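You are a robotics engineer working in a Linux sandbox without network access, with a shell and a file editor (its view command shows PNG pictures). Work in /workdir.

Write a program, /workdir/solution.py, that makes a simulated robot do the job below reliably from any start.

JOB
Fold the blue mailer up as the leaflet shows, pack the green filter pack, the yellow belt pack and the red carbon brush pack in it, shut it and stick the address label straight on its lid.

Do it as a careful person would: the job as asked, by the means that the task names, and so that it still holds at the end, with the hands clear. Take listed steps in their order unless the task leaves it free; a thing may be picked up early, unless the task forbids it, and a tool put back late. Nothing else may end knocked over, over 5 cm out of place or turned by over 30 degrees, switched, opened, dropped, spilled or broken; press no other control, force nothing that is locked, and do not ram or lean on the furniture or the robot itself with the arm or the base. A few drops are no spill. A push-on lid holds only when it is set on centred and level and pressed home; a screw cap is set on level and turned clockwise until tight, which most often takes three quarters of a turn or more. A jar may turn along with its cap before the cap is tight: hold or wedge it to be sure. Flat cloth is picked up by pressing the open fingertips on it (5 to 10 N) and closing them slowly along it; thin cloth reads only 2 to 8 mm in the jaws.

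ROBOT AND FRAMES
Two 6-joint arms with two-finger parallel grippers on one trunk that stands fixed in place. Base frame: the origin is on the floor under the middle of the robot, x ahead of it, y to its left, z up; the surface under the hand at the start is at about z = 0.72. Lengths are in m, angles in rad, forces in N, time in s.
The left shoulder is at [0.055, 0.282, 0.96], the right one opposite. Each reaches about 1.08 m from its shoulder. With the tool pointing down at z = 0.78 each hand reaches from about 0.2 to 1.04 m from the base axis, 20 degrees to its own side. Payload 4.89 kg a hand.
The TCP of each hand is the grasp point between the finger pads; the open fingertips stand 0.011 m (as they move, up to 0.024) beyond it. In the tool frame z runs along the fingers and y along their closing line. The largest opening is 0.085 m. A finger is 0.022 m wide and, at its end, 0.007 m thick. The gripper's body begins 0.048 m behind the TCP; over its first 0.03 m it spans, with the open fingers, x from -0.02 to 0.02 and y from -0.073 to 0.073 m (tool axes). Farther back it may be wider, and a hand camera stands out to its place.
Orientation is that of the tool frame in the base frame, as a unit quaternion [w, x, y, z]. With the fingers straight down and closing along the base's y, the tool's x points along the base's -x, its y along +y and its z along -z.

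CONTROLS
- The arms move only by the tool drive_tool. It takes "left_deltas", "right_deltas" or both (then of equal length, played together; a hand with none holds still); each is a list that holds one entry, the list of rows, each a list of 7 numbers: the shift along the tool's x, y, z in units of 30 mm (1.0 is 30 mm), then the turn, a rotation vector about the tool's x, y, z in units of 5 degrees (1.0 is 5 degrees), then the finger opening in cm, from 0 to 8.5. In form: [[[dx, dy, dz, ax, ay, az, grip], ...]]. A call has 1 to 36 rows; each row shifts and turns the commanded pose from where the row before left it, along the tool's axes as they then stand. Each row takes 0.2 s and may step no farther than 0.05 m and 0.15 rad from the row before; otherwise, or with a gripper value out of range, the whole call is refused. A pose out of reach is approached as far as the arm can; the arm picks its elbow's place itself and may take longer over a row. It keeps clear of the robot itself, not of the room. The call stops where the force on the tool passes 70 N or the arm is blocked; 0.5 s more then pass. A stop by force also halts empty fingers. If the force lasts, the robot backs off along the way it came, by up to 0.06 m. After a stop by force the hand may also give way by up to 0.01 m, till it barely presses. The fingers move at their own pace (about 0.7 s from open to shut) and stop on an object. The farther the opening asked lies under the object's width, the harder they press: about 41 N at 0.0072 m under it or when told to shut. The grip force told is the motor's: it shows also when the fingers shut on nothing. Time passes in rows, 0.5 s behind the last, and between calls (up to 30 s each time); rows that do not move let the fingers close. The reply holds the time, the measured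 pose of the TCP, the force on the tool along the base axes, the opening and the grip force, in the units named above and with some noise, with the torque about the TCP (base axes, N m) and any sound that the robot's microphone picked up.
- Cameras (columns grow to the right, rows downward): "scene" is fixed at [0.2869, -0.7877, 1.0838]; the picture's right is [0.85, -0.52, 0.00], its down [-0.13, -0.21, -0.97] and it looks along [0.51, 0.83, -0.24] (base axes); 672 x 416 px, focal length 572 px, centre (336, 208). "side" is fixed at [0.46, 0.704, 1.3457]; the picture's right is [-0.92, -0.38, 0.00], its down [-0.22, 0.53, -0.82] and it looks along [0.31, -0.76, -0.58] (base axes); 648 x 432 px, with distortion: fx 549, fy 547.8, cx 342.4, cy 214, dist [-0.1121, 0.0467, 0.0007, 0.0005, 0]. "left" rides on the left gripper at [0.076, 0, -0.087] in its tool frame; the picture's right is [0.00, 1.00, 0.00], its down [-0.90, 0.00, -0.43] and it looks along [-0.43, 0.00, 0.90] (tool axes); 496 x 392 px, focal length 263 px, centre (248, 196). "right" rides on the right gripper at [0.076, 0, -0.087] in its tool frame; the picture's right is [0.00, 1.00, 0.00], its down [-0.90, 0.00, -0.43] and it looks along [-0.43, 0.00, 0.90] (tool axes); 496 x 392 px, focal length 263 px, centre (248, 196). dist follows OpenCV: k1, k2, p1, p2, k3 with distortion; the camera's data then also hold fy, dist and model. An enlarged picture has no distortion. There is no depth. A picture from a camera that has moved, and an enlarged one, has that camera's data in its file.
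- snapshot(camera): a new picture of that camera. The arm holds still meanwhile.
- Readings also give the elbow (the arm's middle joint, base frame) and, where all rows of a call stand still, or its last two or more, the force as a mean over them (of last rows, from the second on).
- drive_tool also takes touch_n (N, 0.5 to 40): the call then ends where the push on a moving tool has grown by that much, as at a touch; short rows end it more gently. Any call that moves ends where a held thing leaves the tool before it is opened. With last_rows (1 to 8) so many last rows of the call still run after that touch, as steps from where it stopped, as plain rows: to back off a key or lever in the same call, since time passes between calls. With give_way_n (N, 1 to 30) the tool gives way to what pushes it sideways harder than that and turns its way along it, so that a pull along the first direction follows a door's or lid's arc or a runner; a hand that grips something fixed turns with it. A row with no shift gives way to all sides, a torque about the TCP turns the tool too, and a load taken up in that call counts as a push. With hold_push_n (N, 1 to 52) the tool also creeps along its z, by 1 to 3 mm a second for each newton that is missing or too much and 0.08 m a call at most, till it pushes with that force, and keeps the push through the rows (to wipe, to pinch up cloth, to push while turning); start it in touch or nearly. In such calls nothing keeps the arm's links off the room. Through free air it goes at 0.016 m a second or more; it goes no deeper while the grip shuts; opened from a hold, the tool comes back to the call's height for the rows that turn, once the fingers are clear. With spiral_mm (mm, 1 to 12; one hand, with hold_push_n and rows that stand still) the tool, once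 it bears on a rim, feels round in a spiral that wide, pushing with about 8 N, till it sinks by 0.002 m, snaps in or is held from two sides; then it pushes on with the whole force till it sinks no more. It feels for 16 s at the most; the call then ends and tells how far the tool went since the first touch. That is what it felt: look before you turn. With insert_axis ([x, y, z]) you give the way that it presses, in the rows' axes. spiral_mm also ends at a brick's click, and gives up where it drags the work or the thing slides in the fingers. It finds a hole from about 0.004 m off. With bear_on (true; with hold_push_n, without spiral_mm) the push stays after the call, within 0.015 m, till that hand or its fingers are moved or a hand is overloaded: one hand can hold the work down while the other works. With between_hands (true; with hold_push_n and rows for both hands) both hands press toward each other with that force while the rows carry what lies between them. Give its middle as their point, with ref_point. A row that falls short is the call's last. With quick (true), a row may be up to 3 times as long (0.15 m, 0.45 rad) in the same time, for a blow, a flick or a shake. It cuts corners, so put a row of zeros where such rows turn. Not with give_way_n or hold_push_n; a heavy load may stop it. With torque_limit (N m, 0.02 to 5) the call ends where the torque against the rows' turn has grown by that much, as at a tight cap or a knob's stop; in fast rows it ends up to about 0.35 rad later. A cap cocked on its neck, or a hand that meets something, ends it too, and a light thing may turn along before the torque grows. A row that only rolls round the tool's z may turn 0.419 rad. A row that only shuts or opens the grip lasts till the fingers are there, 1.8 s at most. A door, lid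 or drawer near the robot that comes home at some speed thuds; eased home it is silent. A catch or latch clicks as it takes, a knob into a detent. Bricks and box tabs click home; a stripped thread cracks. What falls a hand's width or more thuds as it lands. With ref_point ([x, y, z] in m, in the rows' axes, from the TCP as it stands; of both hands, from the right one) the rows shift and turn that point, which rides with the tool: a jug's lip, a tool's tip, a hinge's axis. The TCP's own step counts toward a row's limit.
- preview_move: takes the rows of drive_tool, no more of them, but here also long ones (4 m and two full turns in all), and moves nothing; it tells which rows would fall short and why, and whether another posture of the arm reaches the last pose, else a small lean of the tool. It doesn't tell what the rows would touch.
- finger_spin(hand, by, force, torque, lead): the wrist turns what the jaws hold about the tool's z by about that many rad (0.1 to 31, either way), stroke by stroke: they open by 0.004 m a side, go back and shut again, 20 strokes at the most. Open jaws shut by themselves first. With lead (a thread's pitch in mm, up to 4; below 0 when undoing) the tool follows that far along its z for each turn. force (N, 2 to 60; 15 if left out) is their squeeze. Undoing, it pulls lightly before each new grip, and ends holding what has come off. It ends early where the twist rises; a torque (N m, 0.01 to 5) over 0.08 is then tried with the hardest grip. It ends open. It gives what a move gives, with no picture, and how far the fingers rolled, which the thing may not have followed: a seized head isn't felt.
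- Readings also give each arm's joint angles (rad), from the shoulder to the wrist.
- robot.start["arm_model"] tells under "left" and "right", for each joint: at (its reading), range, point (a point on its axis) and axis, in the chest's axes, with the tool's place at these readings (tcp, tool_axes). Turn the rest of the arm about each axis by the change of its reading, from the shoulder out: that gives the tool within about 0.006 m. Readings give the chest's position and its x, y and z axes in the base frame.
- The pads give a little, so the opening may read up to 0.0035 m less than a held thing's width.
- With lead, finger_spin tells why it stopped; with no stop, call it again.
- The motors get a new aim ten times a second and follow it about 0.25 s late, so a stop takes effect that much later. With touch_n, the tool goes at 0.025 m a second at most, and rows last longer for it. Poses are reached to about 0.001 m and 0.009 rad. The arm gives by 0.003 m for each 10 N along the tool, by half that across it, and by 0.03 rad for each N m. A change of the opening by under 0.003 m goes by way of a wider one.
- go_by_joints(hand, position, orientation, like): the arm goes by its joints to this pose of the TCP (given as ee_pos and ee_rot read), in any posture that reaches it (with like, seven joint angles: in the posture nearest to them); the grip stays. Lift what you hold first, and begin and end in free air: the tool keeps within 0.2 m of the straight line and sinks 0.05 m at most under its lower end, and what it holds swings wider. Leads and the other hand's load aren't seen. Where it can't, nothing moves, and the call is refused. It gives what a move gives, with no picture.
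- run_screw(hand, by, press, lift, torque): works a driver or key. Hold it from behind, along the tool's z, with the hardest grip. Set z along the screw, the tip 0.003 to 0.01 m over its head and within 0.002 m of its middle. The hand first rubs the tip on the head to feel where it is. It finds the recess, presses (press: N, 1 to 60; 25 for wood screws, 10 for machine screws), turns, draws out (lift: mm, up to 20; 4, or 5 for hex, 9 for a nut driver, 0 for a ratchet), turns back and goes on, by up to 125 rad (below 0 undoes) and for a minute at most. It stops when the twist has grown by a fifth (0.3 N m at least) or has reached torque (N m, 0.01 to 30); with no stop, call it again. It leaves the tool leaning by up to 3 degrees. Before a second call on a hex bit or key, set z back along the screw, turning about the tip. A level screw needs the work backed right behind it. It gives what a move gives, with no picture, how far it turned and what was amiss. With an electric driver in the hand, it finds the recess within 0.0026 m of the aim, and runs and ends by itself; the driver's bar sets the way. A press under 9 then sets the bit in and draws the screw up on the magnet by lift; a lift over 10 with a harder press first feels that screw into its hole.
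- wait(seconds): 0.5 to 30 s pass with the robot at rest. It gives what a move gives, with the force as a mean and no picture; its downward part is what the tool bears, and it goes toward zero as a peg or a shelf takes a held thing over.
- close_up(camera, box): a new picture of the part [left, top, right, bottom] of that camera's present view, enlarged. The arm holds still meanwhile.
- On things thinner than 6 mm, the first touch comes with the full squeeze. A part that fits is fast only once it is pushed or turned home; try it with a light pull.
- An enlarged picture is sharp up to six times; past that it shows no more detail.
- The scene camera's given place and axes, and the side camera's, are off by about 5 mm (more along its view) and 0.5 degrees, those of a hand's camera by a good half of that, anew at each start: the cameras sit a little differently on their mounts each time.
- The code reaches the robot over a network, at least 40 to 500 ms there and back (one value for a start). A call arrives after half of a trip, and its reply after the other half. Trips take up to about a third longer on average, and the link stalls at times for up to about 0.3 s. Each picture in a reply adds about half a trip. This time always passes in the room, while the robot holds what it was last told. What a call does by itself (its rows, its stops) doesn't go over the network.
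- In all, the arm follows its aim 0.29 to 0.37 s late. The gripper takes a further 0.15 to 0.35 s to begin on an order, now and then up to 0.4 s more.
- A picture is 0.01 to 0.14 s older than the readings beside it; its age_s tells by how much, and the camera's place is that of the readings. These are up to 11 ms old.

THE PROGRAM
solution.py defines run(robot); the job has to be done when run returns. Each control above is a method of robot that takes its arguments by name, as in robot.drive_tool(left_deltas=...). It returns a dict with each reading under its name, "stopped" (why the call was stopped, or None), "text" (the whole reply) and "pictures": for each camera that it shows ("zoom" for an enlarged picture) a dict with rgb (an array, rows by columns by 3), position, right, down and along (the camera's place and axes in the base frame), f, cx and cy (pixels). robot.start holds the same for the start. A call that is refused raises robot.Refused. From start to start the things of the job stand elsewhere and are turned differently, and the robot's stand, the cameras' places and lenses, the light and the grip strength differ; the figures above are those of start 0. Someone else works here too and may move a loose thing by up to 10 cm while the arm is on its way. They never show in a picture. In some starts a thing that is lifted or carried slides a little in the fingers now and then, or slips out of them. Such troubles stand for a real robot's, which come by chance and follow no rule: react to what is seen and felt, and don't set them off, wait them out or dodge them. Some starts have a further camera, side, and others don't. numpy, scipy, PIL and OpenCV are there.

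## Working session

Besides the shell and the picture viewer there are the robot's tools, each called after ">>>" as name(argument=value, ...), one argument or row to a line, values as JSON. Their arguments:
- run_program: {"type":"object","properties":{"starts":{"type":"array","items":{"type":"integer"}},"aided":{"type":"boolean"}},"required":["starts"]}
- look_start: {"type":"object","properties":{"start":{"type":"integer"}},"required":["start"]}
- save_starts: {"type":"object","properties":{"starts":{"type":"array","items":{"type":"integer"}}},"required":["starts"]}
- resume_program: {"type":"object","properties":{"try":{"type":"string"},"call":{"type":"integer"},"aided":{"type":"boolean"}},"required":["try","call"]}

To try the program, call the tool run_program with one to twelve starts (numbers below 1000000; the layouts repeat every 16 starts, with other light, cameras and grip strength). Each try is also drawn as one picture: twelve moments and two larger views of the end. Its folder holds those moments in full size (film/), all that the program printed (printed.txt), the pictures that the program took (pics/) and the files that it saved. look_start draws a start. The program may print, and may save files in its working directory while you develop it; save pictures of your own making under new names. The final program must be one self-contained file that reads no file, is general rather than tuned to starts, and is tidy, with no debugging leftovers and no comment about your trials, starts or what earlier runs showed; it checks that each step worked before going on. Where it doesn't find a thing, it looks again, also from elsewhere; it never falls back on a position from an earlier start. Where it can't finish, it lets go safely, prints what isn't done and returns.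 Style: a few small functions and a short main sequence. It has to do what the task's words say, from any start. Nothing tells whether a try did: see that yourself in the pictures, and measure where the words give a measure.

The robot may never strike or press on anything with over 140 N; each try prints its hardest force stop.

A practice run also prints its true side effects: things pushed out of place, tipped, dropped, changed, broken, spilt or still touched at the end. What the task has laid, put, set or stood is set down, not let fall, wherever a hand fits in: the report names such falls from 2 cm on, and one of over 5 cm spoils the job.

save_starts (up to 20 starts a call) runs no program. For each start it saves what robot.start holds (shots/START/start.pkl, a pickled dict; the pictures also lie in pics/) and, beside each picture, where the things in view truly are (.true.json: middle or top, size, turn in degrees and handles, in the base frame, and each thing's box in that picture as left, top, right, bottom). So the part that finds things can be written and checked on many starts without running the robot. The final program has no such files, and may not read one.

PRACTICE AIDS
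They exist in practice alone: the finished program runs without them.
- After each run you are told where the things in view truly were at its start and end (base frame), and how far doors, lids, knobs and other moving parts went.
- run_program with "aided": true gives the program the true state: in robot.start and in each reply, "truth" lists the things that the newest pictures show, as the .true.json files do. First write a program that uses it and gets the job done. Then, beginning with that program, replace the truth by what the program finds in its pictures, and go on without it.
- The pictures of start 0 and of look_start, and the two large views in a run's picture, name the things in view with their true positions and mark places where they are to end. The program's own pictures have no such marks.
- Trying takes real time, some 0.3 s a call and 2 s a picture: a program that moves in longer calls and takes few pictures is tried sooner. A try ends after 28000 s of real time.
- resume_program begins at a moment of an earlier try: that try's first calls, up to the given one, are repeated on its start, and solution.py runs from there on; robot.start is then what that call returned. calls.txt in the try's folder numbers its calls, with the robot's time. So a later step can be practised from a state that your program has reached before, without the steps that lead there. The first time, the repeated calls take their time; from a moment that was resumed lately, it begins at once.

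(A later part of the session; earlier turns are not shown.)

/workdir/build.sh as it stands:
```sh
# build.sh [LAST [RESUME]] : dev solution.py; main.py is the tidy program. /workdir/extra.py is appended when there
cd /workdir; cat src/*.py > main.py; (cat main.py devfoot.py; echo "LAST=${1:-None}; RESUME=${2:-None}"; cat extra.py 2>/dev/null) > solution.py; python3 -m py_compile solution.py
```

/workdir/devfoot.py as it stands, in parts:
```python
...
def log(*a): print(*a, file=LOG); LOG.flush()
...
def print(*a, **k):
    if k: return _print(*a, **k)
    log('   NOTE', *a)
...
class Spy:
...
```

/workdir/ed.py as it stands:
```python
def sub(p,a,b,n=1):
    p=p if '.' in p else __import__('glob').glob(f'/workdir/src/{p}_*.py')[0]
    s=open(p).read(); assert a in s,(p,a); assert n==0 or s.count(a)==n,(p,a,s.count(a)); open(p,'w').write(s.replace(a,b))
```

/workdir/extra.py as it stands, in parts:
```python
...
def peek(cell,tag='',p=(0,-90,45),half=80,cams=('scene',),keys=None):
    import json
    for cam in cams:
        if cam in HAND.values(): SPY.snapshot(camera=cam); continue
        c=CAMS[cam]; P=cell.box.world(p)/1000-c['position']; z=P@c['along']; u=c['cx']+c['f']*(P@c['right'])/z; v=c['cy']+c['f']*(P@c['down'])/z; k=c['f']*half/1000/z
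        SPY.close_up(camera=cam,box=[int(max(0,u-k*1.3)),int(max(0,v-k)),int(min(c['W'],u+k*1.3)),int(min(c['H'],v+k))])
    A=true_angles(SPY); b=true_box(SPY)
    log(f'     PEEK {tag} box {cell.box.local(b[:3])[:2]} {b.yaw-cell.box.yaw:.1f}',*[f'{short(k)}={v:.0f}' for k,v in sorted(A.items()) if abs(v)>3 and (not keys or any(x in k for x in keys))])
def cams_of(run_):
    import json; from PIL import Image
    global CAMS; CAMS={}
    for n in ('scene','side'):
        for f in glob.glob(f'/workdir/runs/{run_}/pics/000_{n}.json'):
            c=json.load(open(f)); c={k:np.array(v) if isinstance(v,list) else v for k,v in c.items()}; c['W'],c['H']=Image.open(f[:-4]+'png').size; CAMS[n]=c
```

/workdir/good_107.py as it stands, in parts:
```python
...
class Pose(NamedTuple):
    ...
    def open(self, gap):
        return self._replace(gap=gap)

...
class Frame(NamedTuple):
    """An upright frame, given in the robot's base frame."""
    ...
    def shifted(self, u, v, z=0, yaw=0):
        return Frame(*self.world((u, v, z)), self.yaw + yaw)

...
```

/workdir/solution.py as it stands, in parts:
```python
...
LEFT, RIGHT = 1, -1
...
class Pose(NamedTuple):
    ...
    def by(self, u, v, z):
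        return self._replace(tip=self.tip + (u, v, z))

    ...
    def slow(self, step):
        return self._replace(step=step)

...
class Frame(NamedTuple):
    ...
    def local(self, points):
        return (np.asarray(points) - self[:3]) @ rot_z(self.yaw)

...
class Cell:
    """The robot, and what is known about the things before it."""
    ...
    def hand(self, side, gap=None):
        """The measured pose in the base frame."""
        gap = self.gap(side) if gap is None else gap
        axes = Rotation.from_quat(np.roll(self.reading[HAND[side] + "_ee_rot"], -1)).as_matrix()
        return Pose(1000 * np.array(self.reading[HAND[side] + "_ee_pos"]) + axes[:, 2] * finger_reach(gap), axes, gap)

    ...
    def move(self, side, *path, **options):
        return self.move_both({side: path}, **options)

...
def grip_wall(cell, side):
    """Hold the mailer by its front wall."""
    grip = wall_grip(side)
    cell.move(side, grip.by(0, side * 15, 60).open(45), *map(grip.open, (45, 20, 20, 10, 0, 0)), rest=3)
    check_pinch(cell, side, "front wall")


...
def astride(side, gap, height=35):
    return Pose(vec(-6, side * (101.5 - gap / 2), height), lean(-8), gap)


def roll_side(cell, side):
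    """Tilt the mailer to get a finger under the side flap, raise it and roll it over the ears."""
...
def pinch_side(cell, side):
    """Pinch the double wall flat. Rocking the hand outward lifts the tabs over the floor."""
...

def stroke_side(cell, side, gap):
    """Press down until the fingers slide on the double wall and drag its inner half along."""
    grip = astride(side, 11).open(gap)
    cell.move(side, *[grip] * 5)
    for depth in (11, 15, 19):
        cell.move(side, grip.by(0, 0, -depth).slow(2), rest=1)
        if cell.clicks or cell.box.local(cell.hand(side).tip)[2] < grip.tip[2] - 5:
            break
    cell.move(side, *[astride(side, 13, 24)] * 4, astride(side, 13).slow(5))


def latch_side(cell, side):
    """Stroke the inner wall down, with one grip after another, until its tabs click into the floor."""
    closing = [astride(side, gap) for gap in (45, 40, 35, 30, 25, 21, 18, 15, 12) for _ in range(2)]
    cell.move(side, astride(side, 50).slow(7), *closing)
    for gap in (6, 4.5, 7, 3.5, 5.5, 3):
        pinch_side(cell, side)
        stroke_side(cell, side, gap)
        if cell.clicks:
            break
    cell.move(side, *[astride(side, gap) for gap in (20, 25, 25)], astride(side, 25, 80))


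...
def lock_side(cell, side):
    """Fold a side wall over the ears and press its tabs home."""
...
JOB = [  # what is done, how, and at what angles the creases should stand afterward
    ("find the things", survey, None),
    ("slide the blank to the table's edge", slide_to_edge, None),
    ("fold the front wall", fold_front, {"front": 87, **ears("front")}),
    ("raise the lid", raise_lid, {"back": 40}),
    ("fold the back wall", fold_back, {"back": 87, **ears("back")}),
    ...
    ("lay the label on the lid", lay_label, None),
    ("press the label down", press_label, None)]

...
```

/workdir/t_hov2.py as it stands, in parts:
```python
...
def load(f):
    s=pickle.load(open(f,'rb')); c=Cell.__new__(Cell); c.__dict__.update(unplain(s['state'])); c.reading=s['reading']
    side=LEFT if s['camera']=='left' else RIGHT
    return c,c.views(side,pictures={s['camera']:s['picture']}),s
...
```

View /tmp/a.png

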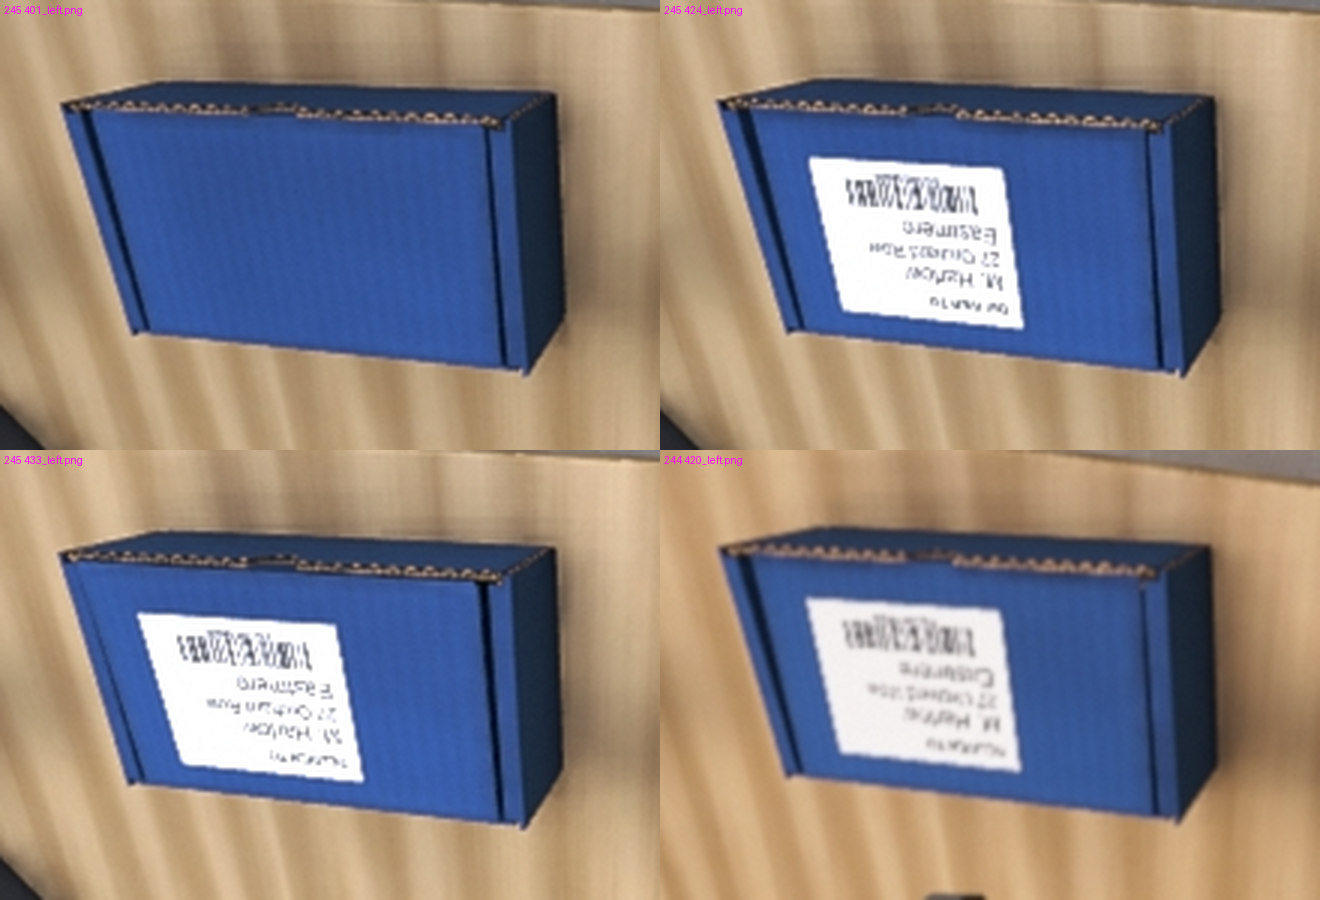

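View /tmp/b.png

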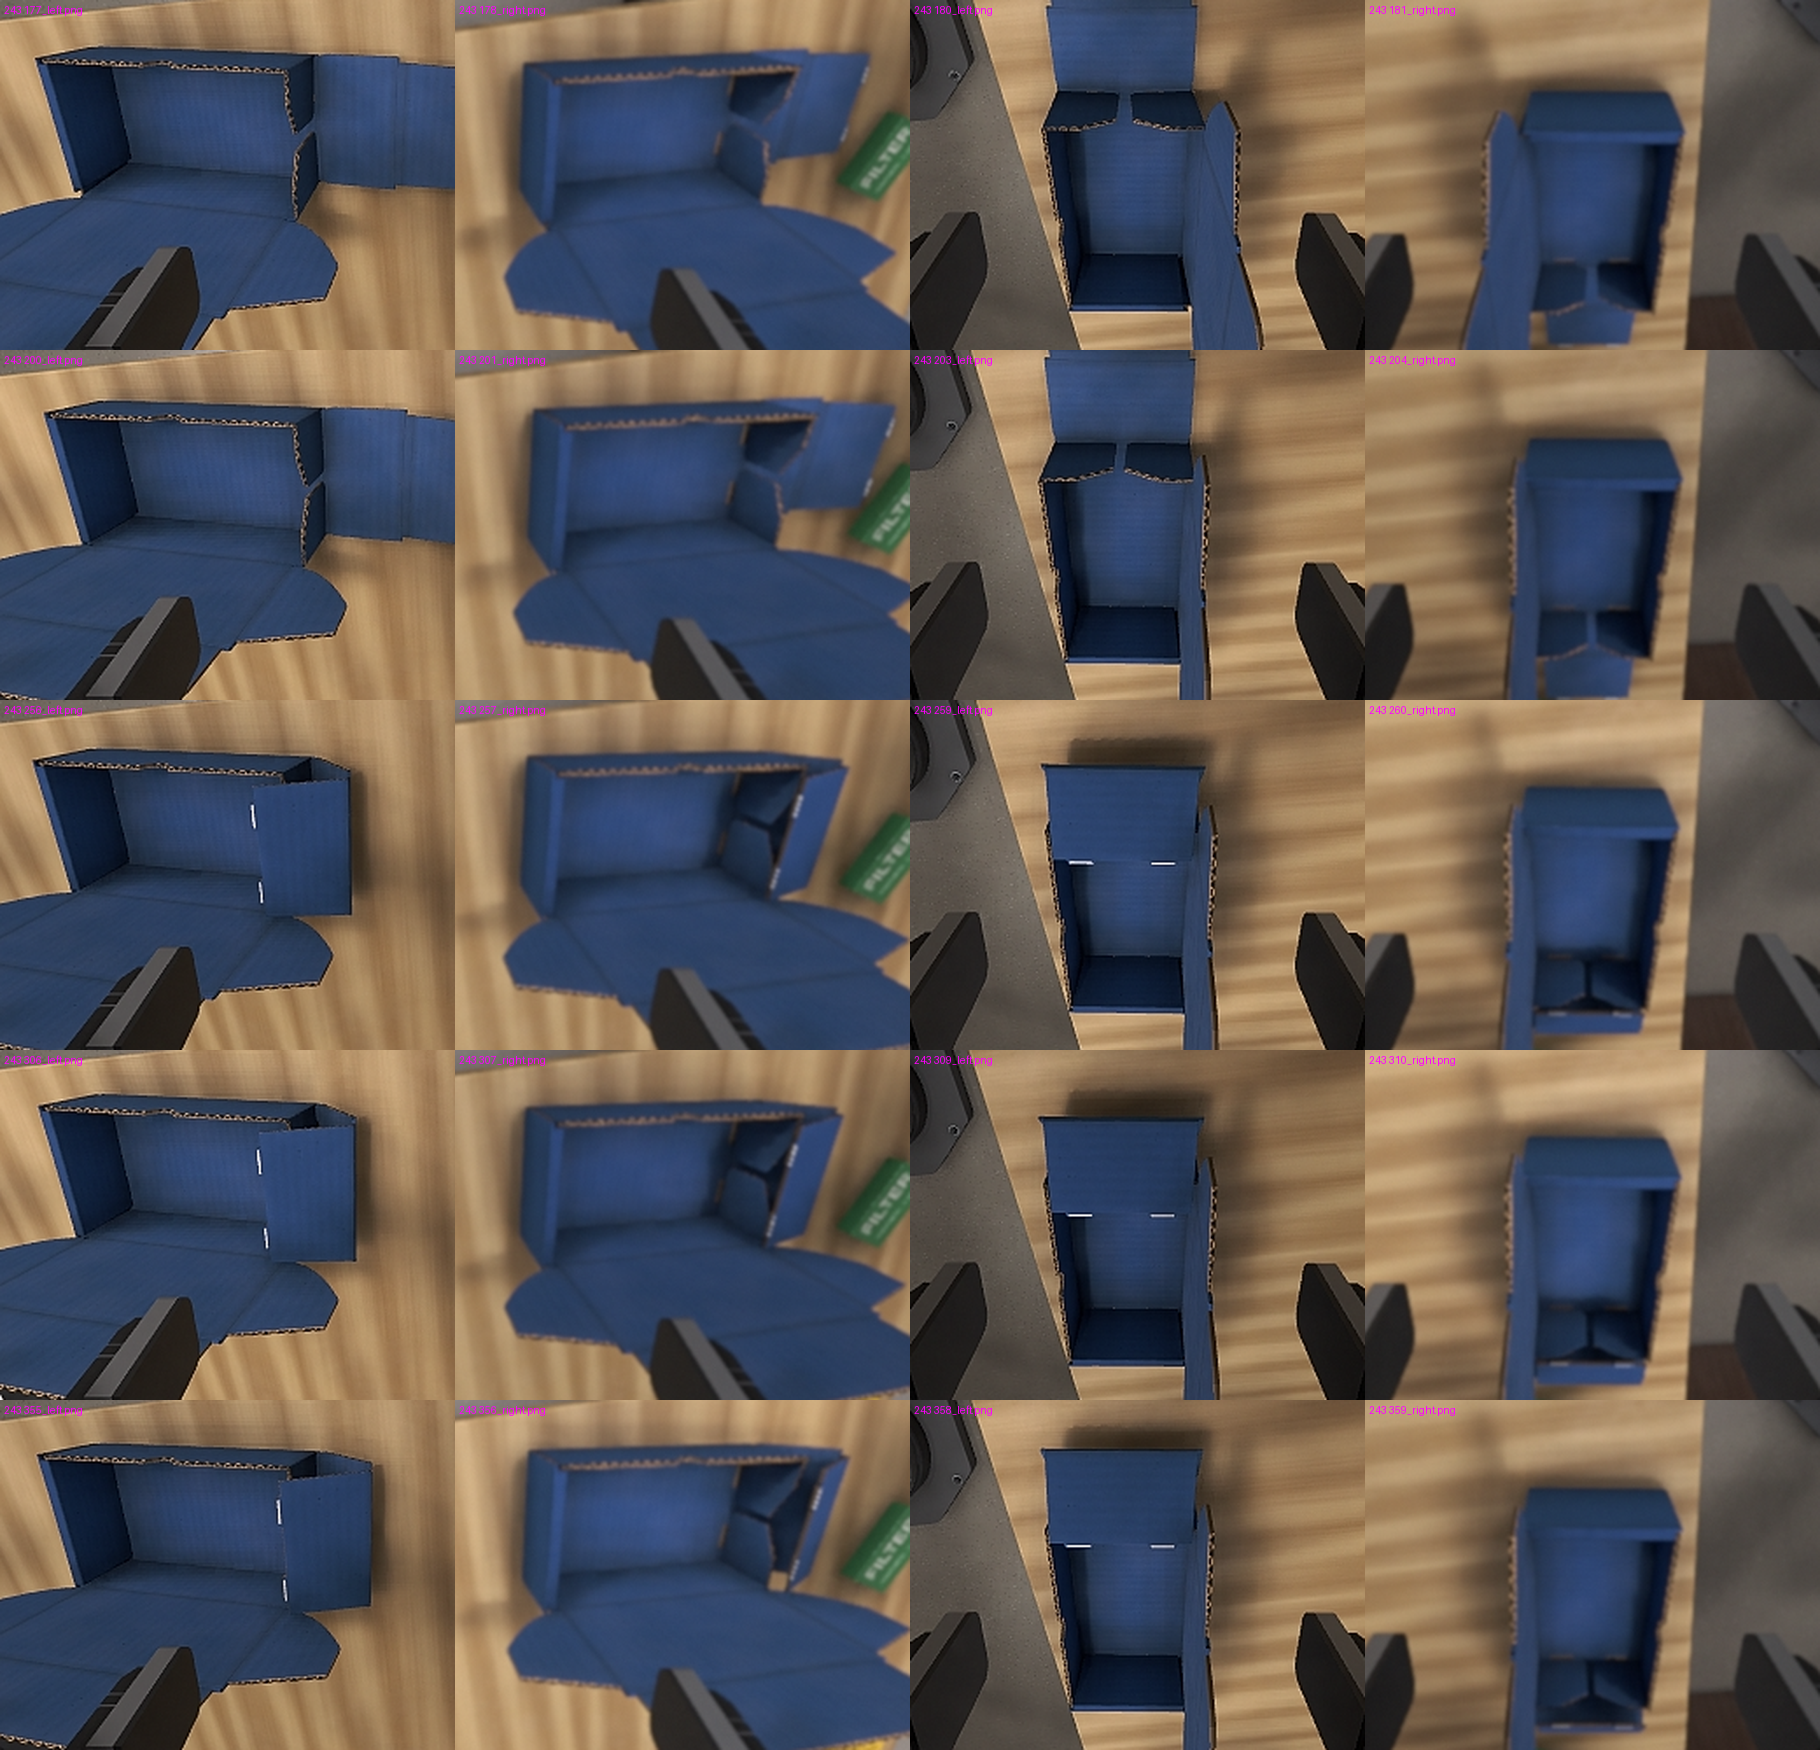

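```bash
cd /workdir && python3 - <<'EOF'
import json,glob,numpy as np
from good_107 import *
def boxes(run):
    out=[]
    fs=sorted(glob.glob(run+'/pics/*_left.json'))
    for f in fs:
        n=int(f.split('/')[-1][:3]); g=f.replace(f'{n:03d}_left',f'{n+1:03d}_right')
        try: R=json.load(open(g))
        except: continue
        L=json.load(open(f)); tips=[]
        for c in (L,R):
            r,d,a=(np.array(c[k]) for k in ('right','down','along'))
            x=-0.9*d-0.43*a; z=-0.43*d+0.9*a; x/=np.linalg.norm(x); z/=np.linalg.norm(z)
            tips.append(np.array(c['position'])*1000-76*x+(87+10.7)*z)
        dv=tips[0]-tips[1]
        if abs(np.linalg.norm(dv)-370)<8:
            yaw=np.degrees(np.arctan2(-dv[0],dv[1])); m=(tips[0]+tips[1])/2
            b=Frame(*m,yaw).shifted(40,0,-255); out.append((n,np.round(b,1)))
    return out
for s in (243,244):
    print(s)
    for n,b in boxes(f'runs/108_start{s}')[:13]: print(n,b)
EOF
sed -n '/^def cams_of/,$p' extra.py; cat exp.py | head -30
```

```text
243
2 [709.9  25.9 721.1 -14.5]
21 [6.438e+02 3.370e+01 7.123e+02 2.000e-01]
38 [631.8  37.1 713.2   6.5]
47 [651.4  37.2 719.4  -2. ]
67 [649.6  39.  719.1  -2.3]
90 [651.3  38.8 721.5  -3.4]
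110 [654.3  36.3 719.1  -5.9]
129 [653.1  35.9 721.4  -5.7]
147 [651.4  34.4 720.4  -6. ]
177 [649.6  36.3 720.   -6.3]
200 [650.1  34.8 718.2  -5.4]
256 [652.2  41.7 718.9  -5.3]
306 [653.3  38.8 721.7  -5.9]
244
2 [680.4 -74.8 719.    5.5]
21 [646.2 -33.1 714.7   5. ]
38 [640.2 -28.2 714.5   4.6]
47 [645.4 -32.  719.7   4.9]
68 [642.2 -32.6 719.4   5. ]
91 [647.  -32.2 720.3   6. ]
112 [648.2 -34.3 719.5   3.9]
130 [647.6 -35.5 719.5   4.2]
148 [648.1 -36.5 719.5   3.8]
178 [647.3 -36.1 720.    4. ]
207 [647.4 -35.1 720.2   4.2]
224 [647.1 -35.5 719.9   4.3]
252 [646.3 -35.4 720.3   4.6]
def cams_of(run_):
    import json; from PIL import Image
    global CAMS; CAMS={}
    for n in ('scene','side'):
        for f in glob.glob(f'/workdir/runs/{run_}/pics/000_{n}.json'):
            c=json.load(open(f)); c={k:np.array(v) if isinstance(v,list) else v for k,v in c.items()}; c['W'],c['H']=Image.open(f[:-4]+'png').size; CAMS[n]=c
cams_of('099_start211')
def run(robot):
    global SPY, OVERRIDE
    SPY=spy=Spy(robot); cell=Cell(spy); spy.cell=cell
    for c in ('left','right'): spy.snapshot(camera=c)
    cell.box=true_box(spy); cell.table=cell.box
    cell.aim={s:cell.hand(s,g) for s,g in zip(SIDES,(62,0))}
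    for _,_,e in JOB[2:13]: cell.angles.update(e or {})
    cell.angles.update(front=90,back=90)
    pk=lambda tag: peek(cell,tag,p=(30,0,110),half=110,cams=('scene',),keys=('wing','tuck','lid'))
    let_go(cell); measure(cell,JOB[13][2])
    cell.box=true_box(spy); log(cell.angles); pk('before')
    _sq=square_wing
    def sq(cell,side):
        _sq(cell,side); spy.snapshot(camera=HAND[side]); pk('squared '+HAND[side])
    globals()['square_wing']=sq
    for i in (13,14,15):
        log('STEP',i,attempt(cell,*JOB[i][1:])); cell.box=true_box(spy)
```

```bash
cd /workdir && cat > exp.py <<'EOF'
cams_of('108_start243')
def run(robot):
    global SPY
    SPY=spy=Spy(robot); cell=Cell(spy); spy.cell=cell
    for c in ('left','right'): spy.snapshot(camera=c)
    cell.box=Frame(652.2,41.7,720,-5.3); cell.table=cell.box
    cell.label=Frame(909,-281,795,-4)
    for _,_,e in JOB[2:8]: cell.angles.update(e or {})
    cell.angles.update(front=90,back=90)
    def pk(tag):
        spy.snapshot(camera='right')
        A={n[12:]:t['now'] for n,t in spy.T.items() if 'now' in t and spy.n-t['n']<1 and ('left' in n or n.endswith(('front wall','back wall')))}
        m=spy.T['blue mailer']
        log('   PK',tag,cell.box.local(np.array(m['centre'])*1000),round(m['yaw']+90-cell.box.yaw,1),'tilt',m['tilt'],A)
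    pk('start')
    grip_wall(cell,RIGHT); pk('gripped')
    roll_side(cell,LEFT); pk('rolled')
    side=LEFT
    closing = [astride(side, gap) for gap in (45, 40, 35, 30, 25, 21, 18, 15, 12) for _ in range(2)]
    cell.move(side, astride(side, 50).slow(7), *closing); pk('closing')
    for gap in (6, 4.5, 7):
        pinch_side(cell, side); pk('pinched')
        stroke_side(cell, side, gap); pk('stroked')
        if cell.clicks: break
    for cam in CAMS: peek(cell,'end',p=(0,90,35),half=70,cams=(cam,))
    spy.snapshot(camera='left')
EOF
./build.sh; cat exp.py >> solution.py; ls runs/108_start243/pics | head -5
```

```text
000_left.json
000_left.png
000_right.json
000_right.png
000_scene.json
```

>>> resume_program(
  try="108_start243",
  call=169,
  aided=true,
)

```text
start 243: the program ran to its end; ended at 507 s after 36 calls; force stops 0; side effects: spares mailer front is still touched; spares mailer left inner is still touched; picture: runs/109_start243/film.png
truly, at the start (base frame, m): blue mailer middle [0.711, 0.025, 0.721], turned -114.0 degrees; green filter pack middle [0.737, 0.313, 0.729], turned 150.0 degrees; blue mailer inside top [0.715, 0.023, 0.723], turned -114.0 degrees; yellow belt pack middle [1.025, 0.352, 0.728], turned 100.0 degrees; red carbon brush pack middle [0.957, 0.2, 0.729], turned -137.0 degrees; address label middle [0.909, -0.281, 0.795], turned -94.0 degrees; blue mailer right inner wall middle [0.631, -0.157, 0.721], turned to 0.0 degrees (shut 90.0, open 0.0); blue mailer right front ear middle [0.587, -0.05, 0.721], turned to -0.0 degrees (shut 90.0, open 0.0); blue mailer right wall top middle [0.645, -0.126, 0.721], turned to 0.0 degrees (shut 90.0, open 0.0); blue mailer right outer wall middle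 [0.659, -0.094, 0.721], turned to -0.0 degrees (shut 90.0, open 0.0); blue mailer right back ear middle [0.74, -0.117, 0.721], turned to 0.0 degrees (shut 90.0, open 0.0); blue mailer front wall middle [0.634, 0.059, 0.721], turned to 0.0 degrees (shut 90.0, open 0.0); blue mailer back wall middle [0.789, -0.009, 0.721], turned to -0.0 degrees (shut 90.0, open 0.0); blue mailer right lid wing middle [0.821, -0.144, 0.721], turned to 0.0 degrees (shut 90.0, open 0.0); blue mailer left inner wall middle [0.791, 0.207, 0.721], turned to 0.0 degrees (shut 90.0, open 0.0); blue mailer left front ear middle [0.682, 0.167, 0.721], turned to -0.0 degrees (shut 90.0, open 0.0)
truly, at the end (base frame, m): blue mailer middle [0.651, 0.04, 0.723], turned -95.0 degrees; green filter pack middle [0.737, 0.313, 0.729], turned 150.0 degrees; blue mailer inside top [0.655, 0.04, 0.725], turned -95.0 degrees; yellow belt pack middle [1.025, 0.352, 0.728], turned 100.0 degrees; red carbon brush pack middle [0.957, 0.2, 0.729], turned -137.0 degrees; address label middle [0.909, -0.281, 0.795], turned -94.0 degrees; blue mailer left wall top middle [0.658, 0.134, 0.789], turned to 58.7 degrees (shut 90.0, open 0.0); blue mailer left inner wall middle [0.658, 0.131, 0.76], turned to 120.5 degrees (shut 90.0, open 0.0); blue mailer left outer wall middle [0.659, 0.138, 0.756], turned to 90.4 degrees (shut 90.0, open 0.0); blue mailer left front ear middle [0.629, 0.137, 0.754], turned to 90.0 degrees (shut 90.0, open 0.0); blue mailer left back ear middle [0.688, 0.132, 0.754], turned to 90.0 degrees (shut 90.0, open 0.0); blue mailer right front ear middle [0.613, -0.052, 0.752], turned to 89.5 degrees (shut 90.0, open 0.0); blue mailer front wall middle [0.597, 0.044, 0.754], turned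 to 90.3 degrees (shut 90.0, open 0.0); blue mailer right wall top middle [0.642, -0.055, 0.785], turned to 90.9 degrees (shut 90.0, open 0.0); blue mailer right inner wall middle [0.643, -0.051, 0.754], turned to 88.4 degrees (shut 90.0, open 0.0); blue mailer right outer wall middle [0.642, -0.058, 0.754], turned to 89.6 degrees (shut 90.0, open 0.0)
truly, parts that move: blue mailer right inner wall turns from 90 (shut) to 0 (open) degrees: 0 at the start, 0 to 110.1 on the way, 88.4 at the end; blue mailer right front ear turns from 90 (shut) to 0 (open) degrees: -0 at the start, -44.4 to 161.7 on the way, 89.5 at the end; blue mailer right wall top turns from 90 (shut) to 0 (open) degrees: 0 at the start, -0.4 to 91.8 on the way, 90.9 at the end; blue mailer right outer wall turns from 90 (shut) to 0 (open) degrees: -0 at the start, -0 to 90.4 on the way, 89.6 at the end; blue mailer right back ear turns from 90 (shut) to 0 (open) degrees: 0 at the start, -33.1 to 158 on the way, 89.5 at the end; blue mailer front wall turns from 90 (shut) to 0 (open) degrees: 0 at the start, 0 to 151.2 on the way, 90.3 at the end; blue mailer back wall turns from 90 (shut) to 0 (open) degrees: -0 at the start, -0 to 149.5 on the way, 90.1 at the end; blue mailer right lid wing turns from 90 (shut) to 0 (open) degrees: 0 at the start, 0 to 1.1 on the way, 0.7 at the end
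```

```bash
cd /workdir && cp good_107.py solution.py; d=$(ls -d runs/109*); cat $d/log.txt | cut -c1-330; ls $d/pics
```

```text
   PK start [ 0.2 -4.7  1. ] -0.7 tilt 0 {'left lid wing': 0.0, 'left front ear': 89.6}
#4 t=443 run>grip_wall:765 R[-55.7 -50.1  31.9] F[-0.7 -0.1 -0.1] g2.8
   PK gripped [-1.8 -3.9  2. ] 0.3 tilt 0 {'left front ear': 89.6, 'front wall': 90.0, 'back wall': 90.1}
#6 t=446 run>roll_side:923 L[-15.4 283.   81.7] F[ 0.  0. -1.] g0.0
#7 t=448 roll_side>tilt:791 R[-54.5 -55.2  40.1] F[ 0.4 -0.2  0.4] g2.8
#8 t=450 run>roll_side:925 L[ -3.1 220.2  17.4] F[ 0.  -0.1  0.7] g0.0
#9 t=453 roll_side>tilt:791 R[-54.4 -49.9  32.4] F[ 0.  -1.5  0.6] g2.8
#10 t=457 run>roll_side:927 L[ -8.6  88.  113. ] F[0.3 0.  1.1] g0.0
#11 t=462 run>roll_side:929 L[-6.2 79.1 68.9] F[ 1.4 -0.4  2.7] g49.8
   PK rolled [-0.9 -3.8  2. ] 0.3 tilt 0 {'left lid wing': 0.0, 'left front ear': 90.0, 'left back ear': 90.0, 'front wall': 90.2, 'left inner wall': 67.2, 'left wall top': 29.4, 'left outer wall': 90.0}
#13 t=468 <module>>run:1637 L[-7.  93.2 35.1] F[ -1.9 -11.3  -0.5] g14.3 R[-54.5 -45.6  33.2] F[ 1.6 11.9  0.9] g3.1
   PK closing [-1.3  1.2  3. ] 0.3 tilt 1 {'left front ear': 90.2, 'left back ear': 90.2, 'front wall': 90.2, 'left inner wall': 128.8, 'left wall top': 40.4, 'left outer wall': 90.5}
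#15 t=472 run>pinch_side:949 L[-6.8 94.9 34.1] F[-1.3 -8.9  0. ] g9.3 R[-54.3 -46.5  33.8] F[1.3 8.9 2. ] g3.1
   PK pinched [-1.2  0.2  4. ] 0.3 tilt 1 {'left front ear': 89.9, 'left back ear': 89.9, 'front wall': 90.3, 'left inner wall': 121.4, 'left wall top': 58.0, 'left outer wall': 90.4}
#17 t=476 run>stroke_side:959 L[-7.4 92.3 31.9] F[ 1.1 -2.   0.2] g9.3
#18 t=478 run>stroke_side:961 L[-6.5 94.1 29.7] F[-2.7 -9.4 10. ] g9.3 R[-54.8 -47.1  32.1] F[ 2.1  8.6 -0.9] g3.1
#19 t=480 run>stroke_side:964 L[-6.6 94.8 34. ] F[ 1.  -3.9 -2.9] g13.5
   PK stroked [-1.  -1.8  3. ] 0.3 tilt 1 {'left front ear': 90.0, 'left back ear': 90.0, 'front wall': 90.3, 'left inner wall': 120.1, 'left wall top': 59.3, 'left outer wall': 90.4}
#21 t=484 run>pinch_side:949 L[-7.  94.8 33.7] F[-1.  -9.4 -0.1] g9.0 R[-54.6 -46.9  33.2] F[ 0.9 10.3  1.7] g3.1
   PK pinched [-1.2  0.2  3. ] 0.3 tilt 1 {'left front ear': 89.9, 'left back ear': 89.9, 'front wall': 90.3, 'left inner wall': 121.2, 'left wall top': 58.3, 'left outer wall': 90.4}
#23 t=487 run>stroke_side:959 L[-6.8 92.8 32.6] F[ 0.4 -5.3  0.3] g9.0
#24 t=490 run>stroke_side:961 L[-6.7 94.4 31.3] F[-5.  -9.5 11.4] g9.0 R[-55.  -47.1  32.2] F[ 1.3 10.5  0.1] g3.1
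#25 t=491 run>stroke_side:961 L[-5.9 94.6 27.8] F[-2.7 -9.5 14.1] g9.0 R[-55.  -47.1  32.2] F[ 2.  10.7 -1.1] g3.1
#26 t=494 run>stroke_side:964 L[-7.1 95.7 34.4] F[-0.  -5.  -2.9] g13.0 R[-54.7 -47.9  33.2] F[-0.3  6.1  1.9] g3.1
   PK stroked [-1.1 -0.8  4. ] 0.3 tilt 1 {'left front ear': 90.0, 'left back ear': 90.0, 'front wall': 90.3, 'left inner wall': 119.8, 'left wall top': 59.4, 'left outer wall': 90.4}
#28 t=498 run>pinch_side:949 L[-6.7 95.1 34.4] F[-0.4 -9.   0.2] g9.3 R[-54.5 -46.8  33.4] F[0.6 9.  3.2] g3.1
   PK pinched [-1.2  0.2  4. ] 0.3 tilt 1 {'left front ear': 89.9, 'left back ear': 89.9, 'front wall': 90.3, 'left inner wall': 121.2, 'left wall top': 58.3, 'left outer wall': 90.4}
#30 t=501 run>stroke_side:959 L[-6.7 93.2 33.1] F[ 0.  -2.3  0.4] g9.3
#31 t=503 run>stroke_side:961 L[-6.8 94.5 29.2] F[-0.6 -7.6  6.5] g9.3 R[-55.  -47.5  32.2] F[ 1.4  8.7 -0.6] g3.1
#32 t=505 run>stroke_side:964 L[-8.5 95.2 33.7] F[-0.  -3.8 -1.7] g13.6
   PK stroked [-1.  -1.8  3. ] 0.3 tilt 1 {'left front ear': 90.0, 'left back ear': 90.0, 'front wall': 90.3, 'left inner wall': 120.5, 'left wall top': 58.6, 'left outer wall': 90.4}
     PEEK end box [-1.  -1.8] 0.6 B=91 F=90 LBE=90 LFE=90 LI=120 LO=90 LT=59 RFE=90 RI=88 RO=90 RT=91
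     PEEK end box [-1.  -1.8] 0.6 B=91 F=90 LBE=90 LFE=90 LI=120 LO=90 LT=59 RFE=90 RI=88 RO=90 RT=91
207_left.json
207_left.png
208_right.json
208_right.png
209_right.json
209_right.png
211_right.json
211_right.png
219_right.json
219_right.png
221_right.json
221_right.png
223_right.json
223_right.png
228_right.json
228_right.png
230_right.json
230_right.png
235_right.json
235_right.png
237_right.json
237_right.png
242_right.json
242_right.png
243_zoom.json
243_zoom.png
244_zoom.json
244_zoom.png
245_left.json
245_left.png
```

```bash
cd /workdir && python3 - <<'EOF'
from ed import sub
import glob
f=[p for p in glob.glob('src/*.py') if 'def stroke_side' in open(p).read()][0]
sub(f,'def stroke_side(cell, side, gap):','def stroke_side(cell, side, gap, length):')
sub(f,'''    for depth in (11, 15, 19):
        cell.move(side, grip.by(0, 0, -depth).slow(2), rest=1)
        if cell.clicks or cell.box.local(cell.hand(side).tip)[2] < grip.tip[2] - 5:''','''    for depth in range(11, length + 15, 4):
        cell.move(side, grip.by(0, 0, -depth).slow(2), rest=1)
        if cell.clicks or cell.box.local(cell.hand(side).tip)[2] < grip.tip[2] - length:''')
sub(f,'''    for gap in (6, 4.5, 7, 3.5, 5.5, 3):
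        pinch_side(cell, side)
        stroke_side(cell, side, gap)''','''    for gap, length in ((6, 5), (4.5, 9), (7, 11), (3.5, 11), (5.5, 12), (3, 12)):
        pinch_side(cell, side)
        stroke_side(cell, side, gap, length)''')
sub('z','''    ("press the label down", press_label, None)]''','''    ("press the label down", press_label, None),
    ("press the lid home once more", press_lid, None)]''')
EOF
cat > exp.py <<'EOF'
def run(robot):
    global SPY
    SPY=spy=Spy(robot); cell=Cell(spy); spy.cell=cell
    cell.box=Frame(652.2,41.7,720,-5.3); cell.table=cell.box
    cell.label=Frame(909,-281,795,-4)
    for _,_,e in JOB[2:8]: cell.angles.update(e or {})
    cell.angles.update(front=90,back=90)
    try: lock_side(cell,LEFT)
    except Trouble as t: log('TROUBLE',t)
EOF
./build.sh; cat exp.py >> solution.py; for d in runs/103_start20{5,}* runs/103_start21[2-7]; do [ -f $d/log.txt ] && grep -h "stroke_side" $d/log.txt | grep -v ":959\|:964" | cut -c1-150 | grep -B3 click | tail -8; done 2>/dev/null | head -60
```

```text
#138 t=334 latch_side>stroke_side:958 R[ -6.2 -95.4  36.2] F[1.  0.6 0.2] g9.4
#139 t=336 latch_side>stroke_side:960 R[ -5.5 -95.1  29.2] F[ 1.2  0.7 10.8] g9.4 heard: click, click
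#140 t=338 latch_side>stroke_side:963 R[ -6.6 -94.8  35.3] F[-0.1 -0.   0.7] g12.6
#166 t=409 latch_side>stroke_side:958 L[-6.7 95.6 36.3] F[-0.5  0.3  2.8] g9.1
#167 t=411 latch_side>stroke_side:960 L[-6.1 95.6 30.1] F[ 1.  -0.  12.2] g9.5 heard: click, click
#138 t=334 latch_side>stroke_side:958 R[ -6.2 -95.4  36.2] F[1.  0.6 0.2] g9.4
#139 t=336 latch_side>stroke_side:960 R[ -5.5 -95.1  29.2] F[ 1.2  0.7 10.8] g9.4 heard: click, click
#140 t=338 latch_side>stroke_side:963 R[ -6.6 -94.8  35.3] F[-0.1 -0.   0.7] g12.6
#166 t=409 latch_side>stroke_side:958 L[-6.7 95.6 36.3] F[-0.5  0.3  2.8] g9.1
#167 t=411 latch_side>stroke_side:960 L[-6.1 95.6 30.1] F[ 1.  -0.  12.2] g9.5 heard: click, click
#136 t=315 latch_side>stroke_side:958 R[ -6.8 -95.3  36.5] F[1.4 3.  3.4] g9.3
#137 t=317 latch_side>stroke_side:960 R[ -6.2 -95.5  32.5] F[-3.6  2.5 17. ] g9.7 heard: click, click
#138 t=319 latch_side>stroke_side:963 R[ -6.4 -95.2  34.6] F[ 0.5  0.2 -0.4] g12.8
#162 t=381 latch_side>stroke_side:958 L[-7.2 96.5 36.2] F[-0.2 -0.3  0.2] g9.1
#163 t=383 latch_side>stroke_side:960 L[-7.  96.2 36. ] F[-3.6  2.6 25.2] g9.1
#164 t=385 latch_side>stroke_side:960 L[-6.8 96.1 34.9] F[-6.4  1.1 32.8] g9.6 heard: click, click
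#136 t=326 latch_side>stroke_side:958 R[ -6.5 -96.1  36.6] F[-0.6  2.   3.1] g9.6
#137 t=329 latch_side>stroke_side:960 R[ -6.1 -96.2  32.7] F[-1.5  2.  19.7] g9.6 heard: click, click
#138 t=331 latch_side>stroke_side:963 R[ -7.3 -95.5  35.7] F[0.6 0.9 0.4] g12.8
#163 t=399 latch_side>stroke_side:958 L[-7.  95.1 37. ] F[-0.4  0.2 -0.5] g9.2
#164 t=402 latch_side>stroke_side:960 L[-5.8 94.5 33.2] F[-4.9  5.4 20.7] g9.8 heard: click, click
#136 t=335 latch_side>stroke_side:958 R[ -6.2 -95.1  36.6] F[1.  3.6 3.2] g9.3
#137 t=337 latch_side>stroke_side:960 R[ -5.2 -95.2  31.3] F[-1.7  0.7 13.7] g9.6 heard: click, click
#138 t=339 latch_side>stroke_side:963 R[ -5.8 -95.1  35.2] F[ 0.  -0.4  1.5] g12.7
#163 t=402 latch_side>stroke_side:958 L[-6.5 95.3 37.7] F[-0.7 -1.  -0.1] g9.0
#164 t=405 latch_side>stroke_side:960 L[-5.8 95.3 36.2] F[-6.4 -0.5 24.5] g9.8 heard: click, click
#135 t=327 latch_side>stroke_side:958 R[ -5.9 -94.8  35.9] F[-1.1  3.  -0.8] g9.1
#136 t=329 latch_side>stroke_side:960 R[ -6.1 -94.4  35.2] F[-7.8 -4.  23.7] g9.1
#137 t=330 latch_side>stroke_side:960 R[ -5.7 -93.9  34.1] F[-6.3 -5.4 30.2] g9.8 heard: click, click
#138 t=332 latch_side>stroke_side:963 R[ -5.9 -94.   35.4] F[-0.1 -0.2 -0.6] g13.7
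#162 t=397 latch_side>stroke_side:958 L[-6.8 95.7 36.6] F[0.6 1.  0.2] g9.4
#163 t=399 latch_side>stroke_side:960 L[-6.7 95.4 35.5] F[-5.9  1.3 27.9] g9.4 heard: click, click
#136 t=339 latch_side>stroke_side:958 R[ -6.8 -94.6  37.1] F[ 1.2  0.1 -0.2] g9.7
#137 t=341 latch_side>stroke_side:960 R[ -7.  -94.4  35.5] F[-3.6 -2.2 20.8] g9.7 heard: click, click
#138 t=343 latch_side>stroke_side:963 R[ -7.8 -94.4  34.6] F[-0.5  0.1 -0.1] g12.8
#163 t=412 latch_side>stroke_side:958 L[-6.  95.8 37.2] F[ 1.6 -0.5 -0.8] g8.9
#164 t=414 latch_side>stroke_side:960 L[-4.6 95.9 31.3] F[-0.7 -1.7 11.4] g9.4 heard: click, click
#136 t=320 latch_side>stroke_side:958 R[ -5.9 -94.7  36.5] F[-1.1  2.2  0.6] g9.2
#137 t=322 latch_side>stroke_side:960 R[ -4.4 -95.   30.4] F[-0.9  3.1 10.1] g9.6 heard: click, click
#138 t=324 latch_side>stroke_side:963 R[ -6.  -94.5  34.8] F[-0.1  1.1  0.2] g12.8
#164 t=392 latch_side>stroke_side:958 L[-5.1 95.3 36.9] F[-0.3 -1.   3. ] g9.4
#165 t=394 latch_side>stroke_side:960 L[-4.3 95.  30.1] F[-0.7  0.6 11.8] g9.4 heard: click, click
```

>>> resume_program(
  try="108_start243",
  call=169,
  aided=true,
)

```text
start 243: the program ran to its end; ended at 566 s after 50 calls; force stops 0; side effects: none; picture: runs/110_start243/film.png
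truly, at the start (base frame, m): blue mailer middle [0.711, 0.025, 0.721], turned -114.0 degrees; green filter pack middle [0.737, 0.313, 0.729], turned 150.0 degrees; blue mailer inside top [0.715, 0.023, 0.723], turned -114.0 degrees; yellow belt pack middle [1.025, 0.352, 0.728], turned 100.0 degrees; red carbon brush pack middle [0.957, 0.2, 0.729], turned -137.0 degrees; address label middle [0.909, -0.281, 0.795], turned -94.0 degrees; blue mailer right inner wall middle [0.631, -0.157, 0.721], turned to 0.0 degrees (shut 90.0, open 0.0); blue mailer right front ear middle [0.587, -0.05, 0.721], turned to -0.0 degrees (shut 90.0, open 0.0); blue mailer right wall top middle [0.645, -0.126, 0.721], turned to 0.0 degrees (shut 90.0, open 0.0); blue mailer right outer wall middle [0.659, -0.094, 0.721], turned to -0.0 degrees (shut 90.0, open 0.0); blue mailer right back ear middle [0.74, -0.117, 0.721], turned to 0.0 degrees (shut 90.0, open 0.0); blue mailer front wall middle [0.634, 0.059, 0.721], turned to 0.0 degrees (shut 90.0, open 0.0); blue mailer back wall middle [0.789, -0.009, 0.721], turned to -0.0 degrees (shut 90.0, open 0.0); blue mailer right lid wing middle [0.821, -0.144, 0.721], turned to 0.0 degrees (shut 90.0, open 0.0); blue mailer left inner wall middle [0.791, 0.207, 0.721], turned to 0.0 degrees (shut 90.0, open 0.0); blue mailer left front ear middle [0.682, 0.167, 0.721], turned to -0.0 degrees (shut 90.0, open 0.0)
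truly, at the end (base frame, m): blue mailer middle [0.651, 0.038, 0.721], turned -95.0 degrees; green filter pack middle [0.737, 0.313, 0.729], turned 150.0 degrees; blue mailer inside top [0.655, 0.038, 0.723], turned -95.0 degrees; yellow belt pack middle [1.025, 0.352, 0.728], turned 100.0 degrees; red carbon brush pack middle [0.957, 0.2, 0.729], turned -137.0 degrees; address label middle [0.909, -0.281, 0.795], turned -94.0 degrees; blue mailer right wall top middle [0.643, -0.057, 0.784], turned to 90.9 degrees (shut 90.0, open 0.0); blue mailer left lid wing middle [0.714, 0.143, 0.837], turned to 0.0 degrees (shut 90.0, open 0.0); blue mailer left inner wall middle [0.663, 0.159, 0.785], turned to 73.1 degrees (shut 90.0, open 0.0); blue mailer right front ear middle [0.613, -0.054, 0.751], turned to 89.5 degrees (shut 90.0, open 0.0); blue mailer right inner wall middle [0.643, -0.053, 0.753], turned to 88.5 degrees (shut 90.0, open 0.0); blue mailer right outer wall middle [0.642, -0.06, 0.753], turned to 89.6 degrees (shut 90.0, open 0.0); blue mailer front wall middle [0.598, 0.043, 0.753], turned to 90.3 degrees (shut 90.0, open 0.0); blue mailer left wall top middle [0.665, 0.184, 0.766], turned to 35.3 degrees (shut 90.0, open 0.0); blue mailer right lid wing middle [0.693, -0.077, 0.837], turned to 0.7 degrees (shut 90.0, open 0.0); blue mailer right back ear middle [0.672, -0.06, 0.752], turned to 89.5 degrees (shut 90.0, open 0.0)
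truly, parts that move: blue mailer right inner wall turns from 90 (shut) to 0 (open) degrees: 0 at the start, 0 to 88.5 on the way, 88.5 at the end; blue mailer right front ear turns from 90 (shut) to 0 (open) degrees: -0 at the start, -0 to 89.5 on the way, 89.5 at the end; blue mailer right wall top turns from 90 (shut) to 0 (open) degrees: 0 at the start, 0 to 91.1 on the way, 90.9 at the end; blue mailer right outer wall turns from 90 (shut) to 0 (open) degrees: -0 at the start, -0 to 89.6 on the way, 89.6 at the end; blue mailer right back ear turns from 90 (shut) to 0 (open) degrees: 0 at the start, 0 to 89.5 on the way, 89.5 at the end; blue mailer front wall turns from 90 (shut) to 0 (open) degrees: 0 at the start, 0 to 90.3 on the way, 90.3 at the end; blue mailer back wall turns from 90 (shut) to 0 (open) degrees: -0 at the start, -0 to 90.2 on the way, 90.2 at the end; blue mailer right lid wing turns from 90 (shut) to 0 (open) degrees: 0 at the start, 0 to 0.7 on the way, 0.7 at the end
```

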